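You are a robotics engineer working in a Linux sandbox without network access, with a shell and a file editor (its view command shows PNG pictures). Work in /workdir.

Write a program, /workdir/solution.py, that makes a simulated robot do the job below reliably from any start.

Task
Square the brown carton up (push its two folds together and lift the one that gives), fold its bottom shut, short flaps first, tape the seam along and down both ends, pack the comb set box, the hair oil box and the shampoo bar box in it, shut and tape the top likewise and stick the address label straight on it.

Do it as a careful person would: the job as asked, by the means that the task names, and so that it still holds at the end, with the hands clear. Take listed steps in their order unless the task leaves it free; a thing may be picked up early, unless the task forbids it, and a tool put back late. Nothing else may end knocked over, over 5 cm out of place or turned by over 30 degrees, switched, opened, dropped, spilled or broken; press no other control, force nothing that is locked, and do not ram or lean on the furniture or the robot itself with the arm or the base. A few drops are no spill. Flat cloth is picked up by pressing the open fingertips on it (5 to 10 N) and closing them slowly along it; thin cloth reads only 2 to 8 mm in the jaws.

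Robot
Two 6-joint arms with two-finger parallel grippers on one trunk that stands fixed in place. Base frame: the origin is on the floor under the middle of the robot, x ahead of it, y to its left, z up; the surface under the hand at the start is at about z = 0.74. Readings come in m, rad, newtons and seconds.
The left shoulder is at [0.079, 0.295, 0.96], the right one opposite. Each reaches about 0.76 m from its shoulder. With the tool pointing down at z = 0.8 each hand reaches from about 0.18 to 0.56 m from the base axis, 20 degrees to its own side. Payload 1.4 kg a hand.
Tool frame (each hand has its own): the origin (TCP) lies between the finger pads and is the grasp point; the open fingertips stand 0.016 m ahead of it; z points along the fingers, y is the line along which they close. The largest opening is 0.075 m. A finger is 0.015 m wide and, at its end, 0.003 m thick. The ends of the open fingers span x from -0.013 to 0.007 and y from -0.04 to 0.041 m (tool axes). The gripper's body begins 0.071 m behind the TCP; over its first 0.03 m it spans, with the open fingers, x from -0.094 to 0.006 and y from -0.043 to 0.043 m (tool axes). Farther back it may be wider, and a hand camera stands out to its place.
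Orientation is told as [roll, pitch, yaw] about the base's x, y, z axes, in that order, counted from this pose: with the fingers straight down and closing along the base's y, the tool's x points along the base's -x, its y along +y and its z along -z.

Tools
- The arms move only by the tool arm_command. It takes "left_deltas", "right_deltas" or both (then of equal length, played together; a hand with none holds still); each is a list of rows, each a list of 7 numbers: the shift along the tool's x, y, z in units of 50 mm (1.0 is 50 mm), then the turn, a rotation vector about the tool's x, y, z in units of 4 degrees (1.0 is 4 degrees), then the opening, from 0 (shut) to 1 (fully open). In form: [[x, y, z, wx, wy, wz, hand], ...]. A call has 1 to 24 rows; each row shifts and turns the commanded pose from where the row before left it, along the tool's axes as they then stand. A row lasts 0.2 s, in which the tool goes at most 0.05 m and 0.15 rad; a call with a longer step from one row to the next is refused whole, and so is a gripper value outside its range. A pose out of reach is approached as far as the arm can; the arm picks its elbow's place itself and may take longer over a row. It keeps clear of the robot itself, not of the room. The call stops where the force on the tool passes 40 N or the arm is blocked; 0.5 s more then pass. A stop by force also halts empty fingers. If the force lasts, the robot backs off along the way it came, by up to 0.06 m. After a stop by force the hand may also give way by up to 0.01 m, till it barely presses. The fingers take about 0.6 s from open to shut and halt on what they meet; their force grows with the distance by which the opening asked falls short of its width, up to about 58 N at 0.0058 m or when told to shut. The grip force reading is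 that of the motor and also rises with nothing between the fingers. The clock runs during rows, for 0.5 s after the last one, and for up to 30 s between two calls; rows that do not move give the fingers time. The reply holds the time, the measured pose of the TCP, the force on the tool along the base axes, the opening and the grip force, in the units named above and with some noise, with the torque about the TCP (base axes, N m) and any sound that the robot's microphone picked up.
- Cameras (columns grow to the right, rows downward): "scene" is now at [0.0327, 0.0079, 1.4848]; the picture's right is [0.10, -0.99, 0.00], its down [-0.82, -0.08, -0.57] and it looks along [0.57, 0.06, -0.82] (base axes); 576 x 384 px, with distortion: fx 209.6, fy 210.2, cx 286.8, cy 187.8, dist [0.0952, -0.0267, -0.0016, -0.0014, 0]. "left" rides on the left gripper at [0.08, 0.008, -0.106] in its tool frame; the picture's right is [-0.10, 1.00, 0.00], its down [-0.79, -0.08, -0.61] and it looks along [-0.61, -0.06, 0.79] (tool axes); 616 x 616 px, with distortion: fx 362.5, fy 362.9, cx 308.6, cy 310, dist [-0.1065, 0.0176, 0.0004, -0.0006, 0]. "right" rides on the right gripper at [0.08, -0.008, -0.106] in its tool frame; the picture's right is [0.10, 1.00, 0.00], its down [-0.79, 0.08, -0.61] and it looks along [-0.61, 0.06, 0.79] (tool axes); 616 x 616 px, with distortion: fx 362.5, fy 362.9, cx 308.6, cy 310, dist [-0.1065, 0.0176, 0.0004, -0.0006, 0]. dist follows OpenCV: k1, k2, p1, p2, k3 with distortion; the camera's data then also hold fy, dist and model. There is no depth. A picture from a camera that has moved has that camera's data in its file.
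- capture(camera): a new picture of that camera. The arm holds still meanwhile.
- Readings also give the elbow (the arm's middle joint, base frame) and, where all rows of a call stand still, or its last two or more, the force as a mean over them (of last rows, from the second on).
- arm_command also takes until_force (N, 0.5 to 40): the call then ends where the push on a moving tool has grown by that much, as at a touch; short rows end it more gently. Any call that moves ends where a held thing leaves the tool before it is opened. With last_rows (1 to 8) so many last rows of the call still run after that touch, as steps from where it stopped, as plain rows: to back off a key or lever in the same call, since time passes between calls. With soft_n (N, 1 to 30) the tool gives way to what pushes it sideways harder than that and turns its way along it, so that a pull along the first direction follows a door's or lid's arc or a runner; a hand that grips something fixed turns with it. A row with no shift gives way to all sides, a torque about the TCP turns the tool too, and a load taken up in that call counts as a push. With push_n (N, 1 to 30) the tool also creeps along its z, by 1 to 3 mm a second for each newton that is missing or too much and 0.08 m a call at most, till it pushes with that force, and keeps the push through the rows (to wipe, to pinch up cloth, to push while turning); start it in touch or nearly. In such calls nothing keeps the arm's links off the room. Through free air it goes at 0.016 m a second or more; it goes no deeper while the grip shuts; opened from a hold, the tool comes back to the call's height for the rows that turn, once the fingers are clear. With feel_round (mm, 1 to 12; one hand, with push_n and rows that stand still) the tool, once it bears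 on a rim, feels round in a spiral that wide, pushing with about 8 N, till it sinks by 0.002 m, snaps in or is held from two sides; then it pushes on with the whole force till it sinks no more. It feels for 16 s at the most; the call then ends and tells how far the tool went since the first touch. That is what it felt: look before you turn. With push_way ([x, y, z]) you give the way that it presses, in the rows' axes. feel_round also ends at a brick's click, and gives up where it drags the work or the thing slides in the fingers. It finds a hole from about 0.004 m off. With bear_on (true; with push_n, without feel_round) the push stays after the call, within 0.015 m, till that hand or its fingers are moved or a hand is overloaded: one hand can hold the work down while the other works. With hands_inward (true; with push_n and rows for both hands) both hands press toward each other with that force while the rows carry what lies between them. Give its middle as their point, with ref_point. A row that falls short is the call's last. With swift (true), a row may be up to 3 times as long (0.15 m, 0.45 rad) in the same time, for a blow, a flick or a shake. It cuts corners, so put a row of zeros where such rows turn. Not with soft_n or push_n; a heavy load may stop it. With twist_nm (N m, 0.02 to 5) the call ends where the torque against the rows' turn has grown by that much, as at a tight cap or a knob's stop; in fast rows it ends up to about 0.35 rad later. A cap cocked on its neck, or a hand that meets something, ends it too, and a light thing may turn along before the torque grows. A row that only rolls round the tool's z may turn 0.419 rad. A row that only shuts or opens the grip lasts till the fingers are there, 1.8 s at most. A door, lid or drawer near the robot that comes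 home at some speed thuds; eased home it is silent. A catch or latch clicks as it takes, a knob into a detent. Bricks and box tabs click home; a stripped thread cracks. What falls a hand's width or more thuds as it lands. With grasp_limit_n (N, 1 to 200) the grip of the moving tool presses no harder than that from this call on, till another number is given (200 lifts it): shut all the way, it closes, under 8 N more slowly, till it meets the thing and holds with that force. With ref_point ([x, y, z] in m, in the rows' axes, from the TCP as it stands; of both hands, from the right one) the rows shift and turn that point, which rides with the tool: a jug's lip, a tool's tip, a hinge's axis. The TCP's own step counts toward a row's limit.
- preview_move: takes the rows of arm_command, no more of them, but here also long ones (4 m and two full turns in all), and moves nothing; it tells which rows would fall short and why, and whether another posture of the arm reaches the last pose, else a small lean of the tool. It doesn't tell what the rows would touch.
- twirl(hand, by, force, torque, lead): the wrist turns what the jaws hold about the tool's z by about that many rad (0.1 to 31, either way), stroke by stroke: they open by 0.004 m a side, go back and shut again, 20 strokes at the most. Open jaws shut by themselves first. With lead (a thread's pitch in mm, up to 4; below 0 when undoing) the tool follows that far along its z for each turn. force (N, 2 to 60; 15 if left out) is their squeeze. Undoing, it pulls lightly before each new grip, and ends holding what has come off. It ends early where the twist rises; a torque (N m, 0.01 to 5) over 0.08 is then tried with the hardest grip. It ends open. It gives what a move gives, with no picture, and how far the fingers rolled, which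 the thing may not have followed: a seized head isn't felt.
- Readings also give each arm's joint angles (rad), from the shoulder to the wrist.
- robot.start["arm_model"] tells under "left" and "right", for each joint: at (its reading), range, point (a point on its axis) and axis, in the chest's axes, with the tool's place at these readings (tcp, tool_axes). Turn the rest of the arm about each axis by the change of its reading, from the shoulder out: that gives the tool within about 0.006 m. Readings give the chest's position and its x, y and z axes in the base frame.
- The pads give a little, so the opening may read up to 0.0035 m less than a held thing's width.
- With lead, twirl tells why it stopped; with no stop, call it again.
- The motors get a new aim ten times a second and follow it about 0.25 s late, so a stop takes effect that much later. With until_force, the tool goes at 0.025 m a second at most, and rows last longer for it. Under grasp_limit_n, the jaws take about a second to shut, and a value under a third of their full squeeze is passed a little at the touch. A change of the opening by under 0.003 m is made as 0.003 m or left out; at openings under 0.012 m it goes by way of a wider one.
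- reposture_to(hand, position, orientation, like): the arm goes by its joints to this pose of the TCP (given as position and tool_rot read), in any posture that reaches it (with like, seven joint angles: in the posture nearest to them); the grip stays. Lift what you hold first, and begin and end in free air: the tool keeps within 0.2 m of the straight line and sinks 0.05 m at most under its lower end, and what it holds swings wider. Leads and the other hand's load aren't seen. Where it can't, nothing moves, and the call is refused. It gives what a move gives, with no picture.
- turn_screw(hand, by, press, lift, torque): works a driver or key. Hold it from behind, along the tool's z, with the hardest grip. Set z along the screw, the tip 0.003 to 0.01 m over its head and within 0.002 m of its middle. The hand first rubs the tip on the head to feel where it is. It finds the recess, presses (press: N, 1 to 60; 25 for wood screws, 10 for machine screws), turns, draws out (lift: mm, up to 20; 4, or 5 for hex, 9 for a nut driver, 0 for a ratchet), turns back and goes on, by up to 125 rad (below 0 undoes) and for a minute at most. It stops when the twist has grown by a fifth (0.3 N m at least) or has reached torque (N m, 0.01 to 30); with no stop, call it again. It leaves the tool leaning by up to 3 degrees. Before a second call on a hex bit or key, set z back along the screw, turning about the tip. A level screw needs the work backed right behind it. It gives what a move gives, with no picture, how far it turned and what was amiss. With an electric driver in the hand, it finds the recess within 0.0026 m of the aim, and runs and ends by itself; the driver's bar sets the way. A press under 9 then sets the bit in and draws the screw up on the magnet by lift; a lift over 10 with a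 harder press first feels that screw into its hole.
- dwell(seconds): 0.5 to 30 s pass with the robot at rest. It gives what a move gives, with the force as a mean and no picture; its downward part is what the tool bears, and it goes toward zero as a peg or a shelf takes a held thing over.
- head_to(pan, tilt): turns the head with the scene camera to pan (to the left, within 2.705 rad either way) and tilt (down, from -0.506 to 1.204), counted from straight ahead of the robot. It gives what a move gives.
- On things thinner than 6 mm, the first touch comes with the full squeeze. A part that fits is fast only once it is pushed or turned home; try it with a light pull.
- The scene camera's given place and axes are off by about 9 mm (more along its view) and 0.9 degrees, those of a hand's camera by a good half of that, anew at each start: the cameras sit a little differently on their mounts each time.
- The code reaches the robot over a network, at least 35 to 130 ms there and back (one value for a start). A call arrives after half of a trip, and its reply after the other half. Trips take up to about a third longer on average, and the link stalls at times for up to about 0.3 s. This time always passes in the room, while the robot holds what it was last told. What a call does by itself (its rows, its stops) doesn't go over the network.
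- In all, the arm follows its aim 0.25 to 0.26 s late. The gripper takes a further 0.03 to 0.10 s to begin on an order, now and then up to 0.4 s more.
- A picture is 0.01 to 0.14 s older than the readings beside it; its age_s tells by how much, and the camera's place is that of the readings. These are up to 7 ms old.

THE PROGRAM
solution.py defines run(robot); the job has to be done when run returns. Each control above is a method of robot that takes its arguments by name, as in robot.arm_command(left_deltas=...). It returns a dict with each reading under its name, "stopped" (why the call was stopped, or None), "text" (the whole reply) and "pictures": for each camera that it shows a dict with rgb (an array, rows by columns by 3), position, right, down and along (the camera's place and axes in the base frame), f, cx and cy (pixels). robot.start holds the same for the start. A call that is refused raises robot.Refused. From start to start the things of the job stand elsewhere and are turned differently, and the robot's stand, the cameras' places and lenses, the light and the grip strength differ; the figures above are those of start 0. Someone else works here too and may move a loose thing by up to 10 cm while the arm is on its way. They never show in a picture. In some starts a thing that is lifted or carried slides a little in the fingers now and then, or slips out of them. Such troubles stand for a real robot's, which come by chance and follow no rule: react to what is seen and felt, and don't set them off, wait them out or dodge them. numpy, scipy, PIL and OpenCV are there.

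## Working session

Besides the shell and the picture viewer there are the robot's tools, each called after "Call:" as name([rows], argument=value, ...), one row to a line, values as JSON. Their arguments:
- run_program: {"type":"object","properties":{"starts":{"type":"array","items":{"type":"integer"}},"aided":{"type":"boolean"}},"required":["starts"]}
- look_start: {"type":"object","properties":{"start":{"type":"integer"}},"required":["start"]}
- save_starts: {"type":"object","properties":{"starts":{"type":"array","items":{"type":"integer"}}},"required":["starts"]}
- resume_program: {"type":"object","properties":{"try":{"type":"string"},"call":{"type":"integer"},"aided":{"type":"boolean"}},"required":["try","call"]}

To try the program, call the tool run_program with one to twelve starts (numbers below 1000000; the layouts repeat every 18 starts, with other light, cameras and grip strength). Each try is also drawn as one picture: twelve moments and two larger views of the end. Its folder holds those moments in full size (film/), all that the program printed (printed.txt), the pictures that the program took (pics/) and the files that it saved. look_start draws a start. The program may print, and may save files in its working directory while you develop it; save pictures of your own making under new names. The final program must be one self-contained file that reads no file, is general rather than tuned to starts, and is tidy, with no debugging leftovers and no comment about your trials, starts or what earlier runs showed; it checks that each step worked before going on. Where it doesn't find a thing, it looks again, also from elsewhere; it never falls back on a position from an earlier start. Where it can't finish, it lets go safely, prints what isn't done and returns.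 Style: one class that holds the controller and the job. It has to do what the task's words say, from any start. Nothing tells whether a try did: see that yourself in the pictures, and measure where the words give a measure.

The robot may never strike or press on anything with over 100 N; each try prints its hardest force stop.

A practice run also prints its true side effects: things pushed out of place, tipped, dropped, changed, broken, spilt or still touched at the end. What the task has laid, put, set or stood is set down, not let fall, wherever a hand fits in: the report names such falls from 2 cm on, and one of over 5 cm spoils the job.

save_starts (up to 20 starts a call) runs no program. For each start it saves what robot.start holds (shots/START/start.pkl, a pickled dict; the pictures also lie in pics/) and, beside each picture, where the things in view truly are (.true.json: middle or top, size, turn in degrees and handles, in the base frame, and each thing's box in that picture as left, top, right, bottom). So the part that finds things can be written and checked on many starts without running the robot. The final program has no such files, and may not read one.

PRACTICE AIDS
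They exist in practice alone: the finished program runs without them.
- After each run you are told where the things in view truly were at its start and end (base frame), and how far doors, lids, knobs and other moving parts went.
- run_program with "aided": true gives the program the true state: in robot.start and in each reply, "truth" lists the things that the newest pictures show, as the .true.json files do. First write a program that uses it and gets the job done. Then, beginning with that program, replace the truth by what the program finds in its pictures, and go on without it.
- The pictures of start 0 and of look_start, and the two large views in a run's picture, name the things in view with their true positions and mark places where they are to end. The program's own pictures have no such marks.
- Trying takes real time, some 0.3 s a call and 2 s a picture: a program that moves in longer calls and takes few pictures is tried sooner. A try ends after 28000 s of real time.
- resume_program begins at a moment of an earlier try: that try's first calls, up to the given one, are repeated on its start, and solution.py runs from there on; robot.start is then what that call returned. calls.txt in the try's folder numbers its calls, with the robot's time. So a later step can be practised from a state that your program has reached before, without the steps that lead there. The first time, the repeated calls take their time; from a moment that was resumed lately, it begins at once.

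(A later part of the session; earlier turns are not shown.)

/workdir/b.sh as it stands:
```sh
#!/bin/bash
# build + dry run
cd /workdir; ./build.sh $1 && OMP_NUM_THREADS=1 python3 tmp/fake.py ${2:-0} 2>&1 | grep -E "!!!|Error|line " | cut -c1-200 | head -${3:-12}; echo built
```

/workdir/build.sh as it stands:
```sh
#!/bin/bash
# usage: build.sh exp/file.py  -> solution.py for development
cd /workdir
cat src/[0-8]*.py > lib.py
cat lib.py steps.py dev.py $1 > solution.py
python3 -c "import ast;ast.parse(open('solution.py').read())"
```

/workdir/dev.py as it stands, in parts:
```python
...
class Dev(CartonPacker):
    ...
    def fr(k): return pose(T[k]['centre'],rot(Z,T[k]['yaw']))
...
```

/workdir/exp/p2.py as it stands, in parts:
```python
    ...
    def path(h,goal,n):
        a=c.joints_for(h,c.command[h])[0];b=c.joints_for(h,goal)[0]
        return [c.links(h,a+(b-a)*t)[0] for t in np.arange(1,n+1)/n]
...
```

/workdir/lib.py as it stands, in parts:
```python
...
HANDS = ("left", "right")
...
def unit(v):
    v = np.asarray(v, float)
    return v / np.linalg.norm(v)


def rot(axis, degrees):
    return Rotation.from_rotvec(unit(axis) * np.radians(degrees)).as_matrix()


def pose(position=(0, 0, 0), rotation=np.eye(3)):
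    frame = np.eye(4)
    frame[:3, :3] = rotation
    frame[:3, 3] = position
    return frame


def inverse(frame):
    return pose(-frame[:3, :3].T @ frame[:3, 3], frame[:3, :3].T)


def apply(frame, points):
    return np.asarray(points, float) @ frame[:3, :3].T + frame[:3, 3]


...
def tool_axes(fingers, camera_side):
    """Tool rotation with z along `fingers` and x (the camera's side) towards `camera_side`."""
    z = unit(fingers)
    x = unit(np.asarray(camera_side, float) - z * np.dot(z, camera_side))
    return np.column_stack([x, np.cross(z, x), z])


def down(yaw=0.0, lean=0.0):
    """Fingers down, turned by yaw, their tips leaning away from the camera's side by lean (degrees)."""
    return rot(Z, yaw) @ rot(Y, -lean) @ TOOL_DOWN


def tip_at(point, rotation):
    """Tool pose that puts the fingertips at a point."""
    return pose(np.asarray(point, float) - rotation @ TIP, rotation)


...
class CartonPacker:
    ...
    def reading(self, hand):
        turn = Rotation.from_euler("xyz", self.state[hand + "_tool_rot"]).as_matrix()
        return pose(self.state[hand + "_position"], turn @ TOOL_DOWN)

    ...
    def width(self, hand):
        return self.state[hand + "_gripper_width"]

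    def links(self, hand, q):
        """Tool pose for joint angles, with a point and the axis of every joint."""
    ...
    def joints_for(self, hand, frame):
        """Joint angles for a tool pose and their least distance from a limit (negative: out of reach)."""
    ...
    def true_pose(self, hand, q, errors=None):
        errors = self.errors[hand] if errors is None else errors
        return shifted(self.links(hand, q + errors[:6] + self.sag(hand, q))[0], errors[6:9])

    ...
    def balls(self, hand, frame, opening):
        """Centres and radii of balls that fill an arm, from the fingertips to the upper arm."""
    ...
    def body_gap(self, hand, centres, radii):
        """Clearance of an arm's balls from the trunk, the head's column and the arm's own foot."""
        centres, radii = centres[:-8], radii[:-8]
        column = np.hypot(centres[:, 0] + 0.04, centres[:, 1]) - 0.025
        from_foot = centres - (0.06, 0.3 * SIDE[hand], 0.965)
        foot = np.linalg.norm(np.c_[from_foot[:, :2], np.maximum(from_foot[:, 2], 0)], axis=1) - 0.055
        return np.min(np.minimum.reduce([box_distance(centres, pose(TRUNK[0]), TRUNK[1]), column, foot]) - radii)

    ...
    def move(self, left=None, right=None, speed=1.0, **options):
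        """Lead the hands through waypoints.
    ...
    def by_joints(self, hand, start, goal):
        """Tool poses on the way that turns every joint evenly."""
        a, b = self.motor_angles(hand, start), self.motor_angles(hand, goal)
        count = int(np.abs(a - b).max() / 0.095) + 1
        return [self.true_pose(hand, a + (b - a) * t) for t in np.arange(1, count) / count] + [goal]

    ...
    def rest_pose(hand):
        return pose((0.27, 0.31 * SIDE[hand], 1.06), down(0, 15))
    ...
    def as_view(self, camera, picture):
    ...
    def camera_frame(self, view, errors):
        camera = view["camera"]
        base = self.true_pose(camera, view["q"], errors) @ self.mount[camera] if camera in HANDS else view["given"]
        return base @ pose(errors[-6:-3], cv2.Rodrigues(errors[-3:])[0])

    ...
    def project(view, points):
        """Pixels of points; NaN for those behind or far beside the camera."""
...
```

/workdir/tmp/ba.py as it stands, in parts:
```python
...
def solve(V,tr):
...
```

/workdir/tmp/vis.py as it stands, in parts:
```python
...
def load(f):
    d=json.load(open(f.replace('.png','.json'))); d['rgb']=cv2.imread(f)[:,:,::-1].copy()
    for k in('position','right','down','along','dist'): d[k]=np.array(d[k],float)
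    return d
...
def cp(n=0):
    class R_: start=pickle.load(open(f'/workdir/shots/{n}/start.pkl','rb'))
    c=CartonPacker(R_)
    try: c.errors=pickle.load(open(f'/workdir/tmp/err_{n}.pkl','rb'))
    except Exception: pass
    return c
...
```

```bash
cd /workdir && for f in f1 f2 f3 t7 t8 t9 u1 u2 u3 u4 u5 e3; do echo "#### $f"; cat exp/$f.py | head -40; done; cat tmp/fake.py tmp/vis.py
```

```text
#### f1
RESUME='031_start0 square'
def experiment(c):
    c.verbose=False;obstacles(c)
    h='right'
    def hand(P,t,e,back=0.):
        H=apply(pose((0,0,0),rot(Y,t)),(-.185,0,.1715))
        return P@pose(H,rot(Y,e))@pose((-.062-back,0,0),rot(Y,-90)@down(90,0)@rot(Y,-25))
    def rep(tag): print(tag,angles(c),(c.miss(h)*1e3).round(0),c.force(h),c.width(h))
    P=pose((.474,-.056,.74),rot(Z,4))@pose((.135,0,0))
    park(c,'left');c.move(right=[shifted(c.aim[h],(0,-.06,.06))])
    c.move(right=[(f,.075) for f in route(c,h,shifted(hand(P,0,18,.06),(0,-.0,.06)))])
    c.move(right=hand(P,0,18,.05));c.settle(h);c.cap(h)
    c.move(right=hand(P,0,18),speed=.5);c.settle(h);rep('in')
    c.move(right=0.,grasp_limit_n=30);rep('shut');c.cap(h)
    c.mark('pinch')
    c.move(right=[hand(P,10,25),hand(P,20,32),hand(P,30,40)],speed=.5);rep('30')
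    Q=pose((.33,-.06,.74))
    c.move(right=[shifted(hand(P,35,45),(0,0,.02)),shifted(hand(Q,35,50),(0,0,.02))],speed=.5);rep('carried')
    c.move(right=(hand(Q,35,50),-2*Z),speed=.4);rep('35')
    for t,e in((47,58),(60,65),(75,72),(90,80)):
        c.move(right=hand(Q,t,e),speed=.4);rep(t)
    c.move(right=0*Z);c.move(right=.04);c.move(right=[hand(Q,90,72,.02),shifted(hand(Q,90,60,.02),(0,0,.05)),shifted(hand(Q,90,55,.02),(0,0,.08))]);rep('free')
    park(c,h);c.cap('right');print(angles(c,allof=True))
    c.mark('up')
#### f2
RESUME='038_start0 up'
def experiment(c):
    c.verbose=False;obstacles(c)
    S=pose((.391,-.046,.74),rot(Z,2))
    def rep(tag): print(tag,angles(c),*[f"{h[0]} {(c.miss(h)*1e3).round(0)} {felt(c,h)[0]}" for h in HANDS])
    def short(s,a,r=.065,off=.005,f=0.):
        return S@tip_at(np.array([0,s*.12,.183])+rot(X,s*a)@(0,s*off,r),rot(Y,-12)@down(-90*s,np.interp(a,[90,150],[35,20]))),S[:3,:3]@rot(X,s*a)@(0,-s*f,0)
    c.move(**{h:[(f,0.) for f in route(c,h,short(SIDE[h],0,.12,.05)[0])] for h in HANDS})
    c.move(**both(lambda s:short(s,0,.065,.02)));c.settle(*HANDS)
    for A in((0,15,30),(45,60),(75,90),(105,120),(135,),(150,)):
        c.move(**both(lambda s:[short(s,a,f=4.*(a>0)) for a in A]),speed=.5);rep(A[-1])
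    c.call('dwell',seconds=3);rep('held')
    c.move(**both(lambda s:[short(s,a) for a in(135,120,105,90,70,50)]),speed=.7);rep('back')
    c.move(**both(lambda s:short(s,0,.11,.03)));rep('free');c.call('dwell',seconds=10);rep('later');c.cap('left')
    c.mark('short')
#### f3
RESUME='043_start0 short'
def experiment(c):
    c.verbose=False;obstacles(c)
    S=pose((.442,-.085,.74),rot(Z,12));H=.1865
    park(c,'right')
    for s in(-1,1): long_flap(c,S,H,s)
    park(c,'left');c.mark('long')
    for k in('roll','head','handle'): del c.obstacles[k]
    G=pose((.495,-.41,.74),rot(Z,-3));g=pose((-.06,-.018,.022),down(0,5));G2=pose((.47,-.42,.74),rot(Z,66))
    take_gun(c,G,g);lay_gun(c,G2,g)
    if not fake(c): G2=gun_truth(c)
    g=pose((-.06,-.018,.022),down(180,-5))
    take_gun(c,G2,g);c.move(right=shifted(c.aim['right'],(0,0,.1)))
    if not fake(c): gun_truth(c)
    print(c.tool('right')@inverse(g))
    c.g=g;c.mark('gun')
    c.move(right=route(c,'right',seam_pose(S,-.18,H-.03,88)@g));c.cap('scene');c.cap('right');c.mark('ready')
#### t7
RESUME='050_start0 away'
def experiment(c):
    c.verbose=False;H=.1865;h='left';S=pose((.437,-.062,.74),rot(Z,12))
    tests=dict(vert=(down(-45,9),0.,(-.07,.1)),cam25=(down(-90,25),0.,(-.07,.09)),cam45=(down(-90,45),0.,(-.07,.09)),hyp25=(down(70,-28),0.,(-.07,.09)),side25=(rot(X,-25)@down(0,0),0.,(-.07,.09)),side45=(rot(X,-45)@down(0,0),0.,(-.07,.09)),open25=(down(-90,25),.07,(0,.08)))
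    _=dict(vert=(down(-90,0),0.,(.0,.04)),cam25=(down(-90,25),0.,(0,.04)),cam45=(down(-90,45),0.,(0,.04)),hyp25=(rot(X,-25)@down(90,0),0.,(0,.04)),side25=(rot(X,-25)@down(0,0),0.,(0,.04)),side45=(rot(X,-45)@down(0,0),0.,(0,.04)),open25=(down(-90,25),.07,(0,.04)))
    for k,(R,op,pt) in tests.items():
        A=S[:3,:3]
        def at(z,y=0): return S@tip_at((pt[0]+.035*(op==0),pt[1]+y,H+z),R)
        c.move(left=[(f,op) for f in route(c,h,at(.03))]);c.move(left=at(.005));c.move(left=at(0),speed=.3);c.move(left=-8*Z)
        out=[]
        for y in(-.02,.0):
            c.move(left=at(0,y),speed=.2)
            S2=S if fake(c) else stand(c)
            out.append(f"carton {((inverse(S)@S2)[:2,3]*1e3).round(0)} miss {(A.T@c.miss(h)*1e3).round(0)} F {(A.T@c.force(h)).round(1)}")
        print(k,*out,sep=' | ')
        c.move(left=0*Z);c.move(left=at(.03));S=S2
#### t8
RESUME='054_start0 gun'
def experiment(c):
    c.verbose=False;del c.obstacles['carton']
    S=c.S;H=.1865
    gun,side=tape(c,S,H,c.g)
    for al in(50,58,66):
        c.move(right=gun(.123+max(.012,-.0275*np.cos(np.radians(al+63))),H-.05,al,-5),speed=.3);brief(c,al)
    c.move(right=gun(.141,H-.05,66),left=-12*Z,speed=.5);brief(c,'off')
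    for y in(.16,.18,.2): c.move(right=gun(y,H-.05+(y-.14),66),speed=.5);brief(c,y)
    c.move(left=0*Z);c.move(left=side(.025));rep(c,'end')
#### t9
RESUME='057_start0 side'
def experiment(c):
    c.verbose=False
    S=c.S;H=.1865;g=c.g;A=S[:3,:3];F=6.5;N=12;D=.05
    def side(z): return S@tip_at((.062,0.01,H+.002+z),rot((-.64,.77,0),47)@down(-60,0))
    def gun(y,z,al,fy=0,fz=0): return seam_pose(S,y,z,al)@g,A@(0,fy,fz)
    c.move(right=[gun(.03,H+.013,58,1,-F),gun(.112,H+.013,44,1,-F)],speed=.3);brief(c,'end')
    c.move(right=[gun(.116,H+.013,43),gun(.137,H+.012,42),gun(.14,H-.018,41),gun(.135,H-.018,41)],speed=.4);brief(c,'corner')
    c.move(right=gun(.135,H-.018,41,-F,-1),left=A@(0,.55*F,-N),speed=.5);brief(c,'wall')
    c.move(right=gun(.135,H-D-.005,41,-F,-1),speed=.2);brief(c,'foot');c.mark('foot')
    for al in(50,56,62,68):
        c.move(right=gun(.123+max(.012,-.0275*np.cos(np.radians(al+63))),H-D-.005,al,-4),speed=.3);brief(c,al)
        if 'snap' in c.state['text']: break
    c.move(right=gun(.141,H-D,al),left=-12*Z,speed=.5);brief(c,'off')
    c.move(right=[gun(.16,H-D,al),gun(.16,H+.04,al)]);c.move(left=0*Z);c.move(left=side(.025));c.move(left=route(c,'left',pose((.4,.25,1.1),down(-20,30))));park(c,'left')
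    c.move(right=gun(-.15,H+.05,80));G2=pose((.47,-.42,.74),rot(Z,66));c.move(right=route(c,'right',shifted(G2@g,(0,0,.15))))
    lay_gun(c,G2,g);park(c,'right');c.mark('taped');c.cap('scene')
    peek(c,'left',apply(S,(0,.124,H-.03)),S[:3,:3]@(.1,-.8,-.45),.17);park(c,'left')
    peek(c,'right',apply(S,(0,-.124,H-.03)),S[:3,:3]@(.6,.5,-.45),.17)
#### u1
RESUME='058_start0 foot'
def experiment(c):
    c.verbose=False
    S=c.S;H=.1865;g=c.g;carry_gun(c,g)
    for k in('roll','head','handle'): c.obstacles.pop(k,None)
    print(c.obstacles.keys(),S[:3,3])
    cut(c,S,H,g)
    G2=pose((.47,-.42,.74),rot(Z,66));c.travel('right',shifted(G2@g,(0,0,.06)));rep(c,'gun away',[])
    c.carried['right']=np.zeros((0,4));lay_gun(c,G2,g);c.obstacles['gun']=(G2@pose((0,0,.027)),(.31,.13,.054));c.travel('right',c.rest_pose('right'));c.mark('taped')
    if not fake(c): S=stand(c)
    flip2(c,S,pose((.41,-.05,.74),rot(Z,5)))
    c.cap('scene');c.mark('upright')
#### u2
RESUME='060_start0 taped'
def experiment(c):
    c.verbose=False
    S=c.S
    flip2(c,S,pose((.41,-.05,.74),rot(Z,5)))
    c.cap('scene');c.mark('upright')
#### u3
RESUME='061_start0 upright'
def experiment(c):
    c.verbose=False
    S=pose((.427,-.0425,.74));solid(c,S,.19)
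    def view(T,op,target,d,dist):
        c.travel('left',T,op);c.settle('left')
        c.travel('right',peek_pose(c,'right',target,d,dist),.075);c.cap('right');print('L',list(c.tool('left').ravel().round(5)),op)
    view(pose((.36,.10,.99),down(0)),.075,(.39,.10,1.09),(-.05,1,-.1),.32)
    view(pose((.36,.10,.99),down(-90)),.075,(.39,.08,1.09),(-.05,1,-.1),.32)
    view(pose((.36,.10,.99),down(90-20)),.06,(.39,.08,1.09),(-.05,1,-.1),.32)
    c.cap('scene')
#### u4
RESUME='061_start0 upright'
def experiment(c):
    c.verbose=False
    S=pose((.427,-.0425,.74));H=.1035
    pack(c,S,'comb',.012,1);pack(c,S,'hair',-.012,-1);pack(c,S,'shampoo',-.002,0,.012,.014)
    solid(c,S,.19);c.travel('left',peek_pose(c,'left',apply(S,(0,0,.03)),(.1,-.1,-1),.33));c.cap('left')
    c.mark('packed')
    if not fake(c): S=stand(c)
    top_short(c,S,H);c.S=S;c.mark('short')
#### u5
RESUME='063_start0 packed'
def experiment(c):
    c.verbose=False
    S=pose((.427,-.041,.74));H=.1035;g=c.g
    S=shift(c,S,pose((.44,-.11,.74),rot(Z,13)),H,.19)
    top_short(c,S,H);c.S=S;c.mark('short')
    long_flap(c,S,H,1)
    c.move(right=[(shifted(c.aim['right'],(0,0,.01)),0*Z),shifted(c.aim['right'],(0,-.02,.1))],speed=.6);rep(c,'let go',[])
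    solid(c,S,H+.0855);c.travel('right',c.rest_pose('right'));c.mark('near')
    long_flap(c,S,H,-1,tilt=48);c.mark('long')
    S=shift(c,S,pose((.425,-.08,.74),rot(Z,47)),H,H+.06);c.S=S;c.mark('station')
    take_gun(c,pose((.472,-.419,.74),rot(Z,66)),g)
    tape(c,S,H,g)
    G2=pose((.47,-.42,.74),rot(Z,66));lay_gun(c,G2,g);c.obstacles['gun']=(G2@pose((0,0,.027)),(.31,.13,.054));c.travel('right',c.rest_pose('right'));rep(c,'taped',[]);c.mark('taped')
#### e3
def experiment(c):
    c.verbose=False
    rng=np.random.default_rng(1)
    T=c.truth={x['name']:x for x in c.state['truth']}
    K=np.array(T['brown carton inside']['top'])+(.045,0,0); K[2]=.74
    park={'left':pose((.22,.22,1.0),down(0,10)),'right':pose((.2,-.45,1.0),down(0,10))}
    c.move(left=park['left'],right=park['right']); c.cap('scene')
    for h in HANDS:
        n=0
        while n<26:
            p=np.array([rng.uniform(.25,K[0]+.1),rng.uniform(-.2,.2) if h=='left' else rng.uniform(-.45,.08),rng.uniform(.87,1.05)])
            R=rot(Z,rng.uniform(-60,60))@rot(Y,-rng.uniform(-10,70))@down(rng.uniform(-110,110))
            P=pose(p,R); cam=apply(P,(.08,0,-.106)); ax=R@unit((-.4,0,.9))
            if ax[2]>-.4: continue
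            hit=cam+ax*(.74-cam[2])/ax[2]
            if np.linalg.norm(hit-K-(.03,.05 if h=='left' else -.1,0))>.17: continue
            path=[blend(c.aim[h],P,t) for t in np.linspace(0,1,12)]
            if c.reach(h,path)<.1: continue
            pts=np.array([apply(f,[(.08,0,-.106),(-.044,0,-.166),(-.09,0,-.07)]) for f in path]).reshape(-1,3)
            if pts[:,2].min()<.88 or pts[:,1].max()>.3 or ((pts[:,0]<.2)&(pts[:,2]<1.0)).any() or (h=='right' and pts[:,1].max()>.09): continue
            c.move(**{h:P}); c.cap(h); n+=1
            if n%4==0: c.cap('scene')
        c.move(**{h:park[h]})
# dry run of solution.py against a kinematic dummy, to catch unreachable poses and typos
import sys,pickle,runpy,numpy as np,os
from scipy.spatial.transform import Rotation as Ro
os.makedirs('/tmp/fake',exist_ok=True); os.chdir('/tmp/fake')
class Fake:
    Refused=Exception
    def __init__(s,n):
        s.start=pickle.load(open(f'/workdir/shots/{n}/start.pkl','rb')); import glob,json; s.start['truth']=[t for f in glob.glob(f'/workdir/shots/{n}/pics/*.true.json') for t in json.load(open(f))['things']]; s.st=dict(s.start); s.st['text']='time_s'
    def arm_command(s,**k):
        s.st=dict(s.st)
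        for h in('left','right'):
            R0=np.diag([-1.,1,-1]);p=np.array(s.st[h+'_position']);R=Ro.from_euler('xyz',s.st[h+'_tool_rot']).as_matrix()@R0
            for r in k.get(h+'_deltas',[]):
                p=p+R@np.array(r[:3])*.05; R=R@Ro.from_rotvec(np.radians(np.array(r[3:6])*4)).as_matrix(); s.st[h+'_gripper_width']=r[6]*.075
            s.st[h+'_position']=list(p); s.st[h+'_tool_rot']=list(Ro.from_matrix(R@R0).as_euler('xyz'))
        return s.st
    def capture(s,camera): return dict(stopped=None,text='',pictures={camera:s.start['pictures'][camera]})
    def __getattr__(s,n): return lambda **k:s.st
g=runpy.run_path('/workdir/solution.py'); g['Dev'].verbose=False; g['Dev'].strict=False
g['run'](Fake(int(sys.argv[1]) if len(sys.argv)>1 else 0))
import sys,json,pickle,numpy as np,cv2
sys.path.insert(0,'/workdir')
from lib import *
from scipy.optimize import least_squares
np.set_printoptions(precision=4, suppress=True, linewidth=200)
def load(f):
    d=json.load(open(f.replace('.png','.json'))); d['rgb']=cv2.imread(f)[:,:,::-1].copy()
    for k in('position','right','down','along','dist'): d[k]=np.array(d[k],float)
    return d
def camT(d):
    R=np.column_stack([d['right'],d['down'],d['along']]); u,_,v=np.linalg.svd(R); return pose(d['position'],u@v)
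def Kof(d): return np.array([[d['f'],0,d['cx']],[0,d['fy'],d['cy']],[0,0,1.]])
def proj(d,P,T=None):
    Q=apply(inverse(camT(d) if T is None else T),np.atleast_2d(P))
    uv=cv2.projectPoints(Q,np.zeros(3),np.zeros(3),Kof(d),d['dist'])[0][:,0]
    uv[(Q[:,2]<.01)|(np.hypot(Q[:,0],Q[:,1])>1.9*Q[:,2])]=np.nan
    return uv
def boxedges(T,s):
    s=np.array(s)/2; E=[]
    for ax in range(3):
        for a in(-1,1):
            for b in(-1,1):
                p=np.zeros(3);p[(ax+1)%3]=a;p[(ax+2)%3]=b;q=p.copy();p[ax]=-1;q[ax]=1
                E.append(apply(T,[p*s,q*s]))
    return E
def draw(im,d,E,col=(0,255,0),T=None,k=1):
    for a,b in E:
        uv=(proj(d,np.linspace(a,b,12),T)+.5)*k-.5
        for p,q in zip(uv[:-1],uv[1:]):
            if np.isfinite(p).all() and np.isfinite(q).all(): cv2.line(im,tuple((p*16).astype(int)),tuple((q*16).astype(int)),col,1,cv2.LINE_AA,4)
def truth0(n):
    import glob;T={}
    for f in glob.glob(f'/workdir/shots/{n}/pics/*.true.json'):
        for t in json.load(open(f))['things']: T[t['name']]=t
    return T
def save(ims,cols=3,out='/workdir/tmp/m.png'):
    h=max(i.shape[0] for i in ims);w=max(i.shape[1] for i in ims)
    W=np.zeros((h*((len(ims)+cols-1)//cols),w*cols,3),np.uint8)
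    for i,im in enumerate(ims): W[i//cols*h:i//cols*h+im.shape[0],i%cols*w:i%cols*w+im.shape[1]]=im
    cv2.imwrite(out,W[:,:,::-1])
def cp(n=0):
    class R_: start=pickle.load(open(f'/workdir/shots/{n}/start.pkl','rb'))
    c=CartonPacker(R_)
    try: c.errors=pickle.load(open(f'/workdir/tmp/err_{n}.pkl','rb'))
    except Exception: pass
    return c
def getview(c,run,i):
    import glob
    f=glob.glob(f'/workdir/runs/{run}/pics/{i:03d}_*.png')[0]
    return c.as_view(f.split('_')[-1][:-4],load(f))
def ortho(v,F,xr,yr,res=.0004,grid=.01,gain=1.6):
    xs=np.arange(xr[1],xr[0],-res);ys=np.arange(yr[1],yr[0],-res)
    P=apply(F,np.stack(np.broadcast_arrays(xs[:,None],ys[None],0*xs[:,None]),-1))
    uv=np.nan_to_num(CartonPacker.project(v,P),nan=-9).astype(np.float32)
    im=np.clip(cv2.remap(v['rgb'],uv[...,0],uv[...,1],cv2.INTER_CUBIC)*gain,0,255).astype(np.uint8)
    for x in np.arange(np.ceil(xr[0]/grid),xr[1]/grid)*grid:
        for y in np.arange(np.ceil(yr[0]/grid),yr[1]/grid)*grid:
            i,j=int(round((xr[1]-x)/res)),int(round((yr[1]-y)/res)); big=abs(x/.05-round(x/.05))<1e-3 and abs(y/.05-round(y/.05))<1e-3
            cv2.circle(im,(j,i),2 if big else 0,(0,255,255),-1)
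            if big: cv2.putText(im,f'{x*100:.0f},{y*100:.0f}',(j+3,i-3),0,.4,(0,255,255))
    return im
def tri(views,pix):
    A=np.zeros((3,3));b=np.zeros(3);L=[]
    for v,p in zip(views,pix):
        d=v['frame'][:3,:3]@CartonPacker.sight_lines(v,p)[0];M=np.eye(3)-np.outer(d,d);A+=M;b+=M@v['frame'][:3,3];L.append((M,v['frame'][:3,3]))
    P=np.linalg.solve(A,b);return P,np.array([np.linalg.norm(M@(P-o)) for M,o in L])*1e3
```

View /workdir/start0/pics/000_scene.png

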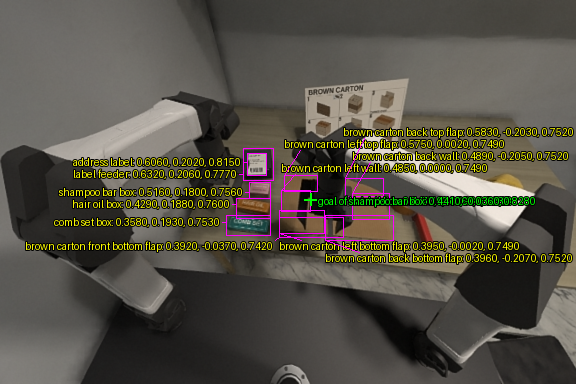

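```bash
cd /workdir && cat tmp/r11.py; OMP_NUM_THREADS=1 python3 tmp/r11.py; ls runs | tail -5; ls runs/067_start0; ls shots/0 shots/0/pics
```

```text
import sys;sys.path.insert(0,'/workdir/tmp')
from vis import *
def F(t): return pose((*t['centre'][:2],.74),rot(Z,t['yaw']+90))
def rect(t,swap=True):
    s=t['size'];return apply(F(t),[(a*s[1]/2,b*s[0]/2,0) for a,b in((1,1),(1,-1),(-1,-1),(-1,1))])[:,:2]
def gap(A,B):
    def d(P,Q): return min(-cv2.pointPolygonTest(Q.astype(np.float32)*1000,tuple(map(float,p*1000)),True) for p in P)
    return min(d(A,B),d(B,A))
for n in range(3,18):
    T=truth0(n);k=['comb set box','hair oil box','shampoo bar box','address label','label feeder']
    if not all(x in T for x in k): print(n,[x for x in k if x not in T]);continue
    L=apply(inverse(F(T[k[2]])),T[k[3]]['centre'])
    print(n,'C',T.get('brown carton',{}).get('centre'),int(T.get('brown carton',{'yaw':-90})['yaw']+90),*[f"{T[x]['centre'][:2]}{T[x]['yaw']+90:.0f}" for x in k[:4]],'gaps',[round(gap(rect(T[a]),rect(T[b]))) for a,b in zip(k[:3],k[1:4])],'lat',round(L[1],3))
3 C None 0 [0.345, 0.205]0 [0.412, 0.267]5 [0.505, 0.205]0 [0.599, 0.205]0 gaps [21, 40, 10] lat 0.0
4 C [0.445, 0.288, 0.742] 57 [0.221, 0.336]45 [0.226, 0.445]45 [0.302, 0.491]204 [0.364, 0.571]58 gaps [36, 26, 0] lat -0.048
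5 C [0.456, -0.07, 0.742] -8 [0.304, 0.163]-4 [0.377, 0.196]2 [0.443, 0.161]1 [0.56, 0.176]-10 gaps [21, 16, 27] lat 0.013
6 ['label feeder']
7 ['label feeder']
8 C [0.366, 0.101, 0.742] 4 [0.261, 0.355]178 [0.337, 0.308]-3 [0.424, 0.287]-2 [0.506, 0.295]2 gaps [32, 39, -4] lat 0.011
9 C [0.423, -0.051, 0.742] 5 [0.279, 0.196]22 [0.377, 0.177]8 [0.463, 0.181]164 [0.563, 0.205]-15 gaps [32, 24, 6] lat -0.051
10 C [0.337, -0.001, 0.742] -5 [0.232, 0.249]177 [0.345, 0.321]145 [0.377, 0.18]0 [0.501, 0.229]-1 gaps [34, 45, 39] lat 0.049
11 C [0.366, -0.064, 0.742] -10 [0.239, 0.234]171 [0.326, 0.175]-1 [0.409, 0.174]1 [0.511, 0.208]-22 gaps [42, 34, 8] lat 0.032
12 C [0.49, 0.0, 0.742] -9 [0.343, 0.225]192 [0.425, 0.255]0 [0.504, 0.261]-11 [0.607, 0.243]11 gaps [29, 24, 10] lat 0.002
13 C [0.305, -0.059, 0.742] -1 [0.201, 0.193]-6 [0.281, 0.167]6 [0.355, 0.201]5 [0.46, 0.175]23 gaps [25, 28, 9] lat -0.035
14 C None 0 [0.34, 0.193]12 [0.445, 0.19]1 [0.515, 0.263]4 [0.614, 0.204]7 gaps [46, 24, 9] lat -0.066
15 C [0.347, 0.016, 0.742] 10 [0.25, 0.243]6 [0.327, 0.26]-7 [0.41, 0.23]-9 [0.51, 0.25]0 gaps [20, 37, 10] lat 0.035
16 C [0.432, -0.041, 0.742] 8 [0.303, 0.173]-3 [0.414, 0.127]85 [0.444, 0.215]213 [0.563, 0.178]-3 gaps [26, 22, 19] lat 0.096
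17 ['label feeder']
063_start0
064_start0
065_start0
066_start0
067_start0
calls.txt
film
film.png
log.pkl
mark_above.pkl
mark_pressed.pkl
pics
printed.txt
solution.py
shots/0:
pics
start.pkl

shots/0/pics:
000_left.json
000_left.png
000_left.true.json
000_right.json
000_right.png
000_right.true.json
000_scene.json
000_scene.png
000_scene.true.json
```

```bash
cd /workdir && cat tmp/cal2.py; echo ----; cat tmp/cal1.py | head -40; OMP_NUM_THREADS=1 python3 - <<'E'
import pickle,numpy as np
np.set_printoptions(precision=3,suppress=True,linewidth=200)
for n in range(18):
    s=pickle.load(open(f'/workdir/shots/{n}/start.pkl','rb'))
    print(n,s['left_position'],np.round(s['left_tool_rot'],2),s['right_position'],np.round(s['right_tool_rot'],2),s['head pan, tilt'],s['chest position'])
print(s.keys())
E
```

```text
from ba import *
import time
n=int(sys.argv[1])
V,P=pickle.load(open(f'ba_007_start{n}.pkl','rb'))
class R_: start=pickle.load(open(f'/workdir/shots/{n}/start.pkl','rb'))
c=CartonPacker(R_)
S=[V[0]]+[v for h in HANDS for v in [v for v in V if v['cam']==h][:20]]
views=[c.as_view(v['cam'],load(v['file'])) for v in S]
t=time.time();g=c.calibrate(views);print(g,time.time()-t)
for h in c.errors: print('    ',(c.errors[h]*1e3).round(1))
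pickle.dump((c.errors,views),open(f'cal_{n}.pkl','wb'))
----
from ba import *
import time
def evalu(c,V):
    # compare with free BA poses after a similarity alignment
    H=[v for v in V if v['n']>60]; Tm=[c.as_view(v['cam'],{**v,'rgb':np.zeros((1,1,3))})['frame'] for v in H]
    def res(x):
        G=pose(x[:3],rot_v(x[3:6]));out=[]
        for v,T in zip(H,Tm):
            Tb=v['Tba'].copy();Tb[:3,3]=(Tb[:3,3]-(.4,0,.74))*(1+x[6])+(.4,0,.74);Tb=G@Tb
            p=apply(inverse(T),(.4,-.05,.8))
            out.append(np.r_[(apply(Tb,p)-apply(T,p))*1e3,(Tb[:3,3]-T[:3,3])*1e3])
        return np.array(out)
    s=least_squares(lambda x:res(x).ravel(),np.zeros(7));o=res(s.x);cams=np.array([v['cam'] for v in H])
    return s.x[6].round(4),{str(k):np.sqrt((o[cams==k]**2).mean(0)).round(1) for k in set(cams)}
if __name__=='__main__':
  rng=np.random.default_rng(0)
  for n in(0,1,2):
    V,P=pickle.load(open(f'ba_007_start{n}.pkl','rb'))
    class R_: start=pickle.load(open(f'/workdir/shots/{n}/start.pkl','rb'))
    for k in(7,7,11):
        c=CartonPacker(R_)
        S=[V[0]]+[v for h in HANDS for v in rng.permutation([v for v in V if v['cam']==h])[:k]]
        views=[c.as_view(v['cam'],load(v['file'])) for v in S]
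        t=time.time();g=c.calibrate(views);print(n,k,g,round(time.time()-t,1),evalu(c,V))
        for h in HANDS: print('    ',(c.errors[h]*1e3).round())
0 [0.3242, 0.2245, 0.9831] [-0.  0.  0.] [0.2683, -0.0506, 0.9819] [ 0. -0.  0.] [0.099, 0.965] [-0.0001, 0.0001, 0.9601]
1 [0.3448, 0.2768, 0.9596] [ 0. -0.  0.] [0.324, -0.0778, 0.9602] [0.01 0.   0.  ] [0.234, 1.03] [-0.0, 0.0, 0.96]
2 [0.371, 0.229, 0.9602] [-0.01  0.    0.  ] [0.2683, -0.0459, 0.9603] [0.01 0.   0.  ] [0.23, 1.026] [0.0001, 0.0001, 0.96]
3 [0.3103, 0.2427, 0.9601] [ 0.01  0.01 -0.  ] [0.2663, -0.0641, 0.99] [ 0.   -0.01  0.  ] [0.143, 0.993] [-0.0001, 0.0, 0.96]
4 [0.3088, 0.3727, 1.0281] [ 0.01  0.   -0.01] [0.2677, 0.0479, 0.9599] [0. 0. 0.] [0.927, 0.99] [0.0, 0.0001, 0.9599]
5 [0.3694, 0.2144, 0.96] [ 0.01 -0.   -0.  ] [0.2566, -0.094, 1.0126] [-0.   -0.01  0.  ] [0.103, 1.03] [-0.0001, 0.0, 0.9599]
6 [0.2824, 0.1745, 1.0256] [-0.    0.01 -0.  ] [0.2732, -0.0201, 0.9599] [-0.   -0.01  0.  ] [0.368, 0.986] [0.0001, 0.0001, 0.9601]
7 [0.2932, 0.161, 1.0207] [ 0. -0. -0.] [0.3144, -0.1102, 0.9602] [ 0.01 -0.    0.  ] [0.08, 0.972] [0.0, 0.0, 0.96]
8 [0.3299, 0.4266, 0.9613] [ 0.01 -0.    0.  ] [0.271, 0.0166, 0.9618] [0.01 0.   0.  ] [0.326, 1.049] [-0.0, 0.0, 0.9601]
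9 [0.2951, 0.1535, 0.9805] [-0.01  0.   -0.  ] [0.2671, -0.0593, 0.9598] [ 0.   -0.01  0.  ] [0.243, 1.035] [0.0001, 0.0001, 0.9599]
10 [0.2835, 0.2736, 0.9916] [-0.01 -0.   -0.  ] [0.2707, -0.0289, 0.961] [0.01 0.   0.  ] [0.351, 1.079] [-0.0, 0.0001, 0.9599]
11 [0.3247, 0.2224, 0.9596] [-0.01  0.    0.  ] [0.2675, -0.0547, 0.9599] [-0. -0.  0.] [0.065, 1.1] [0.0, -0.0001, 0.96]
12 [0.3636, 0.2603, 0.9601] [ 0. -0. -0.] [0.3227, -0.0802, 0.9602] [0.01 0.   0.  ] [0.36, 1.014] [0.0001, 0.0001, 0.9597]
13 [0.2903, 0.1632, 1.0223] [-0.01  0.   -0.  ] [0.2677, -0.0548, 0.9602] [ 0. -0.  0.] [0.072, 1.054] [-0.0001, 0.0001, 0.9599]
14 [0.3244, 0.2251, 0.9902] [ 0.  0. -0.] [0.2664, -0.0622, 0.9602] [ 0. -0.  0.] [0.08, 1.014] [-0.0001, -0.0001, 0.96]
15 [0.2841, 0.2726, 0.9605] [-0.01 -0.   -0.  ] [0.2718, -0.0107, 0.9613] [0.01 0.   0.  ] [0.305, 1.066] [0.0002, -0.0001, 0.9601]
16 [0.3022, 0.145, 0.9602] [ 0.   -0.01 -0.  ] [0.3146, -0.1029, 0.9808] [-0.    0.01  0.  ] [0.002, 0.988] [0.0002, -0.0, 0.96]
17 [0.2725, 0.0279, 0.961] [-0.   -0.01 -0.  ] [0.3168, -0.3098, 0.9598] [ 0.01 -0.    0.01] [-0.253, 0.977] [0.0001, -0.0001, 0.96]
dict_keys(['stopped', 'text', 'time_s', 'left_position', 'left_tool_rot', 'left_contact_force', 'left_torque', 'left_gripper_width', 'left_grasp_force', 'left_joint angles', 'left_elbow', 'right_position', 'right_tool_rot', 'right_contact_force', 'right_torque', 'right_gripper_width', 'right_grasp_force', 'right_joint angles', 'right_elbow', 'chest position', 'chest axes', 'head pan, tilt', 'pictures', 'arm_model'])
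```

```bash
cd /workdir && cat > tmp/d1.py <<'E'
import sys;sys.path.insert(0,'/workdir/tmp')
from vis import *
c=cp(0);c.errors={k:v*0 for k,v in c.errors.items()};h='left'
rng=np.random.default_rng(int(sys.argv[1]));N=int(sys.argv[2])
P=np.c_[rng.uniform(.3,.72,70),rng.uniform(-.3,.32,70),np.full(70,.75)]
v0=c.as_view(h,c.state['pictures'][h])
spread=np.array([0.01, 0.012, 0.015, 0.04, 0.03, 0.04] + [0.015] * 3 + [0.004, 0.004, 0.008] + [0.006] * 3)
def safe(q):
    T=c.links(h,q)[0];B,r=c.balls(h,T,.075)
    return min((B[:,2]-r).min()-.875,(B[:,1]-r).min()-.03,.385-(B[:,1]+r).max(),.54-(B[:,0]+r).max(),c.body_gap(h,B,r)-.05)
def jac(q):
    def f(e,P):
        v=dict(v0,q=q);v['frame']=c.camera_frame(v,e*spread);return c.project(v,P)
    u=f(np.zeros(15),P);ok=np.isfinite(u).all(1)&(u>20).all(1)&(u<596).all(1)
    v=dict(v0,q=q);fr=c.camera_frame(v,np.zeros(15));loc=apply(inverse(c.links(h,q)[0]),P)
    d=P-fr[:3,3];ok&=d[:,2]/np.linalg.norm(d,axis=1)<-.5
    ok&=~((u[:,1]>380)&(abs(u[:,0]-308)<200))
    J=np.zeros((len(P),2,15+3*len(P)))
    for i in range(15): J[:,:,i]=(f(np.eye(15)[i]*1e-3,P)-u)/1e-3
    for k in range(3):
        D=(f(np.zeros(15),P+np.eye(3)[k]*1e-5)-u)/1e-5
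        for i in range(len(P)): J[i,:,15+3*i+k]=D[i]*.01
    J=J[ok].reshape(-1,J.shape[2])/2.;return J.T@J*min(1,25/max(ok.sum(),1)),ok.sum()
Q=[];H=[]
while len(Q)<260:
    p=np.array([rng.uniform(.2,.5),rng.uniform(.05,.33),rng.uniform(.89,1.15)])
    R=rot(Z,rng.uniform(-70,40))@rot(Y,-rng.uniform(-15,75))@down(rng.uniform(-120,120))
    T=pose(p,R);q,m=c.joints_for(h,T)
    if m<.15: continue
    cam=apply(T,(.08,0,-.106));ax=R@unit((-.4,0,.9))
    if ax[2]>-.55: continue
    hit=cam+ax*(.74-cam[2])/ax[2]
    if np.linalg.norm(hit[:2]-(.5,.02))>.16: continue
    q=np.radians(np.degrees(q).round())
    if safe(q)<0: continue
    I,n=jac(q)
    if n<20: continue
    Q.append(q);H.append(I)
W=[tip_at(p,R) for p,R in(((.35,.2,.76),down(-90,16)),((.5,.2,.76),down(-90,16)),((.35,-.05,.745),tool_axes(rot(Z,-10)@rot(Y,48)@X,Y)),((.42,-.07,.76),down(-90,5)),((.55,.2,.815),rot(Y,25)@tool_axes(X,Y)),((.42,.03,.93),down(-90,30)),((.4,.3,.76),down(0,5)),((.4,.3,.75),down(0,30)))]
G=[]
for T in W:
    q=c.joints_for(h,T)[0];g=np.zeros((3,15+3*len(P)))
    for i in range(15): g[:,i]=(c.true_pose(h,q,np.eye(15)[i]*spread*1e-3)[:3,3]-c.true_pose(h,q,np.zeros(15))[:3,3])/1e-3
    A=np.c_[np.ones(len(P)),P[:,:2]-T[:2,3]];w=np.linalg.pinv(A)[0]
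    for i in range(len(P)): g[:,15+3*i:18+3*i]=-np.eye(3)*w[i]*.01
    G.append(g)
G=np.vstack(G);I0=np.diag(np.r_[np.ones(15),np.ones(3*len(P))*.05]);
for i in range(len(P)): I0[17+3*i,17+3*i]=4
def cost(I): return np.sqrt(np.trace(G@np.linalg.solve(I,G.T))/len(W))
sel=[]
for k in range(N): I=I0+sum(H[i] for i in sel);sel.append(min((i for i in range(len(Q)) if i not in sel),key=lambda i:cost(I+H[i])))
for k in range(N):
    rest=sel[1:];I=I0+sum(H[i] for i in rest);sel=rest+[min((i for i in range(len(Q)) if i not in rest),key=lambda i:cost(I+H[i]))]
print('design',cost(I0+sum(H[i] for i in sel)),'random',[cost(I0+sum(H[i] for i in rng.permutation(len(Q))[:n])).round(4) for n in(N,N,26)])
q0=c.joints_for(h,c.rest_pose(h))[0];S=[q0]+[Q[i] for i in sel]
D=np.array([[np.abs(a-b).max()+10*max(0,-.008-min(safe(a+(b-a)*t) for t in np.linspace(.1,.9,7))) for a in S] for b in S])
best=None
for _ in range(300):
    o=[0]+list(rng.permutation(N)+1)+[0];L=lambda o:D[o[:-1],o[1:]].sum();imp=True
    while imp:
        imp=False
        for i in range(1,N):
            for j in range(i+1,N+1):
                n=o[:i]+o[i:j+1][::-1]+o[j+1:]
                if L(n)<L(o)-1e-9: o=n;imp=True
    if best is None or L(o)<L(best): best=o
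print(L(best),min(safe(S[a]+(S[b]-S[a])*t) for a,b in zip(best[1:-2],best[2:-1]) for t in np.linspace(0,1,9)))
for i in best[1:-1]: print(tuple(int(round(a)) for a in np.degrees(S[i])),c.links(h,S[i])[0][:3,3].round(2))
E
(OMP_NUM_THREADS=1 python3 tmp/d1.py 0 12 > tmp/d1a.txt 2>&1 &  OMP_NUM_THREADS=1 python3 tmp/d1.py 1 14 > tmp/d1b.txt 2>&1; wait); cat tmp/d1a.txt tmp/d1b.txt
```

```text
design 0.001201482475869169 random [np.float64(0.0018), np.float64(0.0017), np.float64(0.0014)]
9.965830028887622 -0.006433203650398789
(12, -36, 154, 27, 67, 59) [0.25 0.16 0.92]
(-13, -39, 124, 66, 40, 66) [0.24 0.18 1.11]
(14, 2, 118, 36, 86, 109) [0.42 0.16 0.94]
(30, -13, 88, 72, 75, 79) [0.27 0.08 1.15]
(23, 24, 95, 54, 87, 64) [0.39 0.11 0.9 ]
(42, -8, 117, 60, 106, 30) [0.26 0.16 0.96]
(25, 25, 88, 62, 88, 1) [0.38 0.14 0.92]
(39, -6, 146, -12, 101, -86) [0.4  0.12 0.93]
(6, 11, 108, 44, 76, -60) [0.42 0.26 0.91]
(22, 25, 87, 64, 89, -87) [0.44 0.19 0.92]
(17, 13, 86, 51, 77, -90) [0.5  0.17 1.03]
(20, -24, 97, 72, 95, -67) [0.31 0.27 1.13]
design 0.0011691022947292536 random [np.float64(0.0024), np.float64(0.0025), np.float64(0.0012)]
10.188165287323537 -0.00686217105654674
(-10, -36, 117, 72, 59, 17) [0.23 0.23 1.07]
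(15, 1, 127, 19, 81, 63) [0.4  0.14 0.91]
(33, 10, 112, 49, 87, 46) [0.3 0.1 0.9]
(19, -24, 97, 71, 69, 76) [0.26 0.13 1.15]
(26, 25, 80, 68, 97, 60) [0.4  0.11 0.95]
(25, 18, 71, 76, 79, 55) [0.38 0.08 1.05]
(-6, 10, 89, 68, 47, 28) [0.39 0.21 1.06]
(23, 21, 100, 32, 80, -29) [0.45 0.12 0.9 ]
(41, -1, 138, 3, 111, -83) [0.4  0.14 0.92]
(13, -32, 137, 36, 68, -100) [0.34 0.21 0.99]
(19, 13, 86, 67, 81, -106) [0.44 0.18 1.  ]
(18, 16, 75, 63, 91, -86) [0.49 0.21 1.05]
(7, 18, 101, 50, 73, -70) [0.43 0.25 0.9 ]
(24, 32, 83, 71, 82, -30) [0.37 0.16 0.9 ]
```

```bash
cd /workdir && cat > exp/w1.py <<'E'
SURVEY=[(12,-36,154,27,67,59),(-13,-39,124,66,40,66),(14,2,118,36,86,109),(30,-13,88,72,75,79),(23,24,95,54,87,64),(42,-8,117,60,106,30),(25,25,88,62,88,1),(39,-6,146,-12,101,-86),(6,11,108,44,76,-60),(22,25,87,64,89,-87),(17,13,86,51,77,-90),(20,-24,97,72,95,-67)]
def experiment(c):
    c.verbose=False;V=[];T={}
    def look(cam):
        v=c.look(cam);v['arms']={h:(c.joints_for(h,c.reading(h))[0],c.width(h)) for h in HANDS};V.append(v);T.update(getattr(c,'truth',{}))
    def go(q): c.move(**{h:c.by_joints(h,c.aim[h],c.true_pose(h,np.radians(q))) for h in HANDS},speed=1.25)
    c.move(**{h:[(f,.075) for f in c.by_joints(h,c.aim[h],c.rest_pose(h))] for h in HANDS},speed=1.25)
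    look('scene')
    go((5,-65,135,55,90,0));look('scene');look('left');look('right')
    for i,q in enumerate(SURVEY):
        go(q);look('left');look('right')
        if i in(4,6): look('scene')
    c.move(**{h:c.by_joints(h,c.aim[h],c.rest_pose(h)) for h in HANDS},speed=1.25);look('left');look('right')
    for v in V: v['rgb']=None
    pickle.dump((V,T,c.mount,c.chest),open('survey.pkl','wb'))
E
./b.sh exp/w1.py; OMP_NUM_THREADS=1 python3 - <<'E'
import sys;sys.path.insert(0,'/workdir/tmp')
from vis import *
c=cp(0)
T=c.links('left',np.radians((5,-65,135,55,90,0)))[0];print(T);B,r=c.balls('left',T,.075);print(c.body_gap('left',B,r),B.min(0),B.max(0))
E
```

```text
!!! TIGHT def go(q): c.move(**{h:c.by_joints(h,c.aim[h],c.true_pose(h,np.radians {'left body': (-0.014, 0, 9), 'right body': (-0.014, 0, 9)}
!!! TIGHT def go(q): c.move(**{h:c.by_joints(h,c.aim[h],c.true_pose(h,np.radians {'left body': (-0.015, 0, 0), 'right body': (-0.015, 0, 0)}
built
[[-0.5714  0.0872  0.816   0.2213]
 [ 0.05    0.9962 -0.0714  0.286 ]
 [-0.8192  0.     -0.5736  1.038 ]
 [ 0.      0.      0.      1.    ]]
-0.0012159141021372867 [-0.1585  0.235   1.0047] [0.235  0.3412 1.2362]
```

```bash
cd /workdir && sed -i 's/(5,-65,135,55,90,0)/(0,-62,112,60,90,0)/' exp/w1.py && ./b.sh exp/w1.py; OMP_NUM_THREADS=1 python3 - <<'E'
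import sys;sys.path.insert(0,'/workdir/tmp')
from vis import *
c=cp(0)
T=c.links('left',np.radians((0,-62,112,60,90,0)))[0];print(T);B,r=c.balls('left',T,.075);print(c.body_gap('left',B,r),B.min(0),B.max(0))
E
```

```text
built
[[-0.342   0.      0.9397  0.2067]
 [ 0.      1.      0.      0.3001]
 [-0.9397  0.     -0.342   1.164 ]
 [ 0.      0.      0.      1.    ]]
0.0854859198343463 [-0.1532  0.2486  1.0097] [0.2177 0.3516 1.3374]
```

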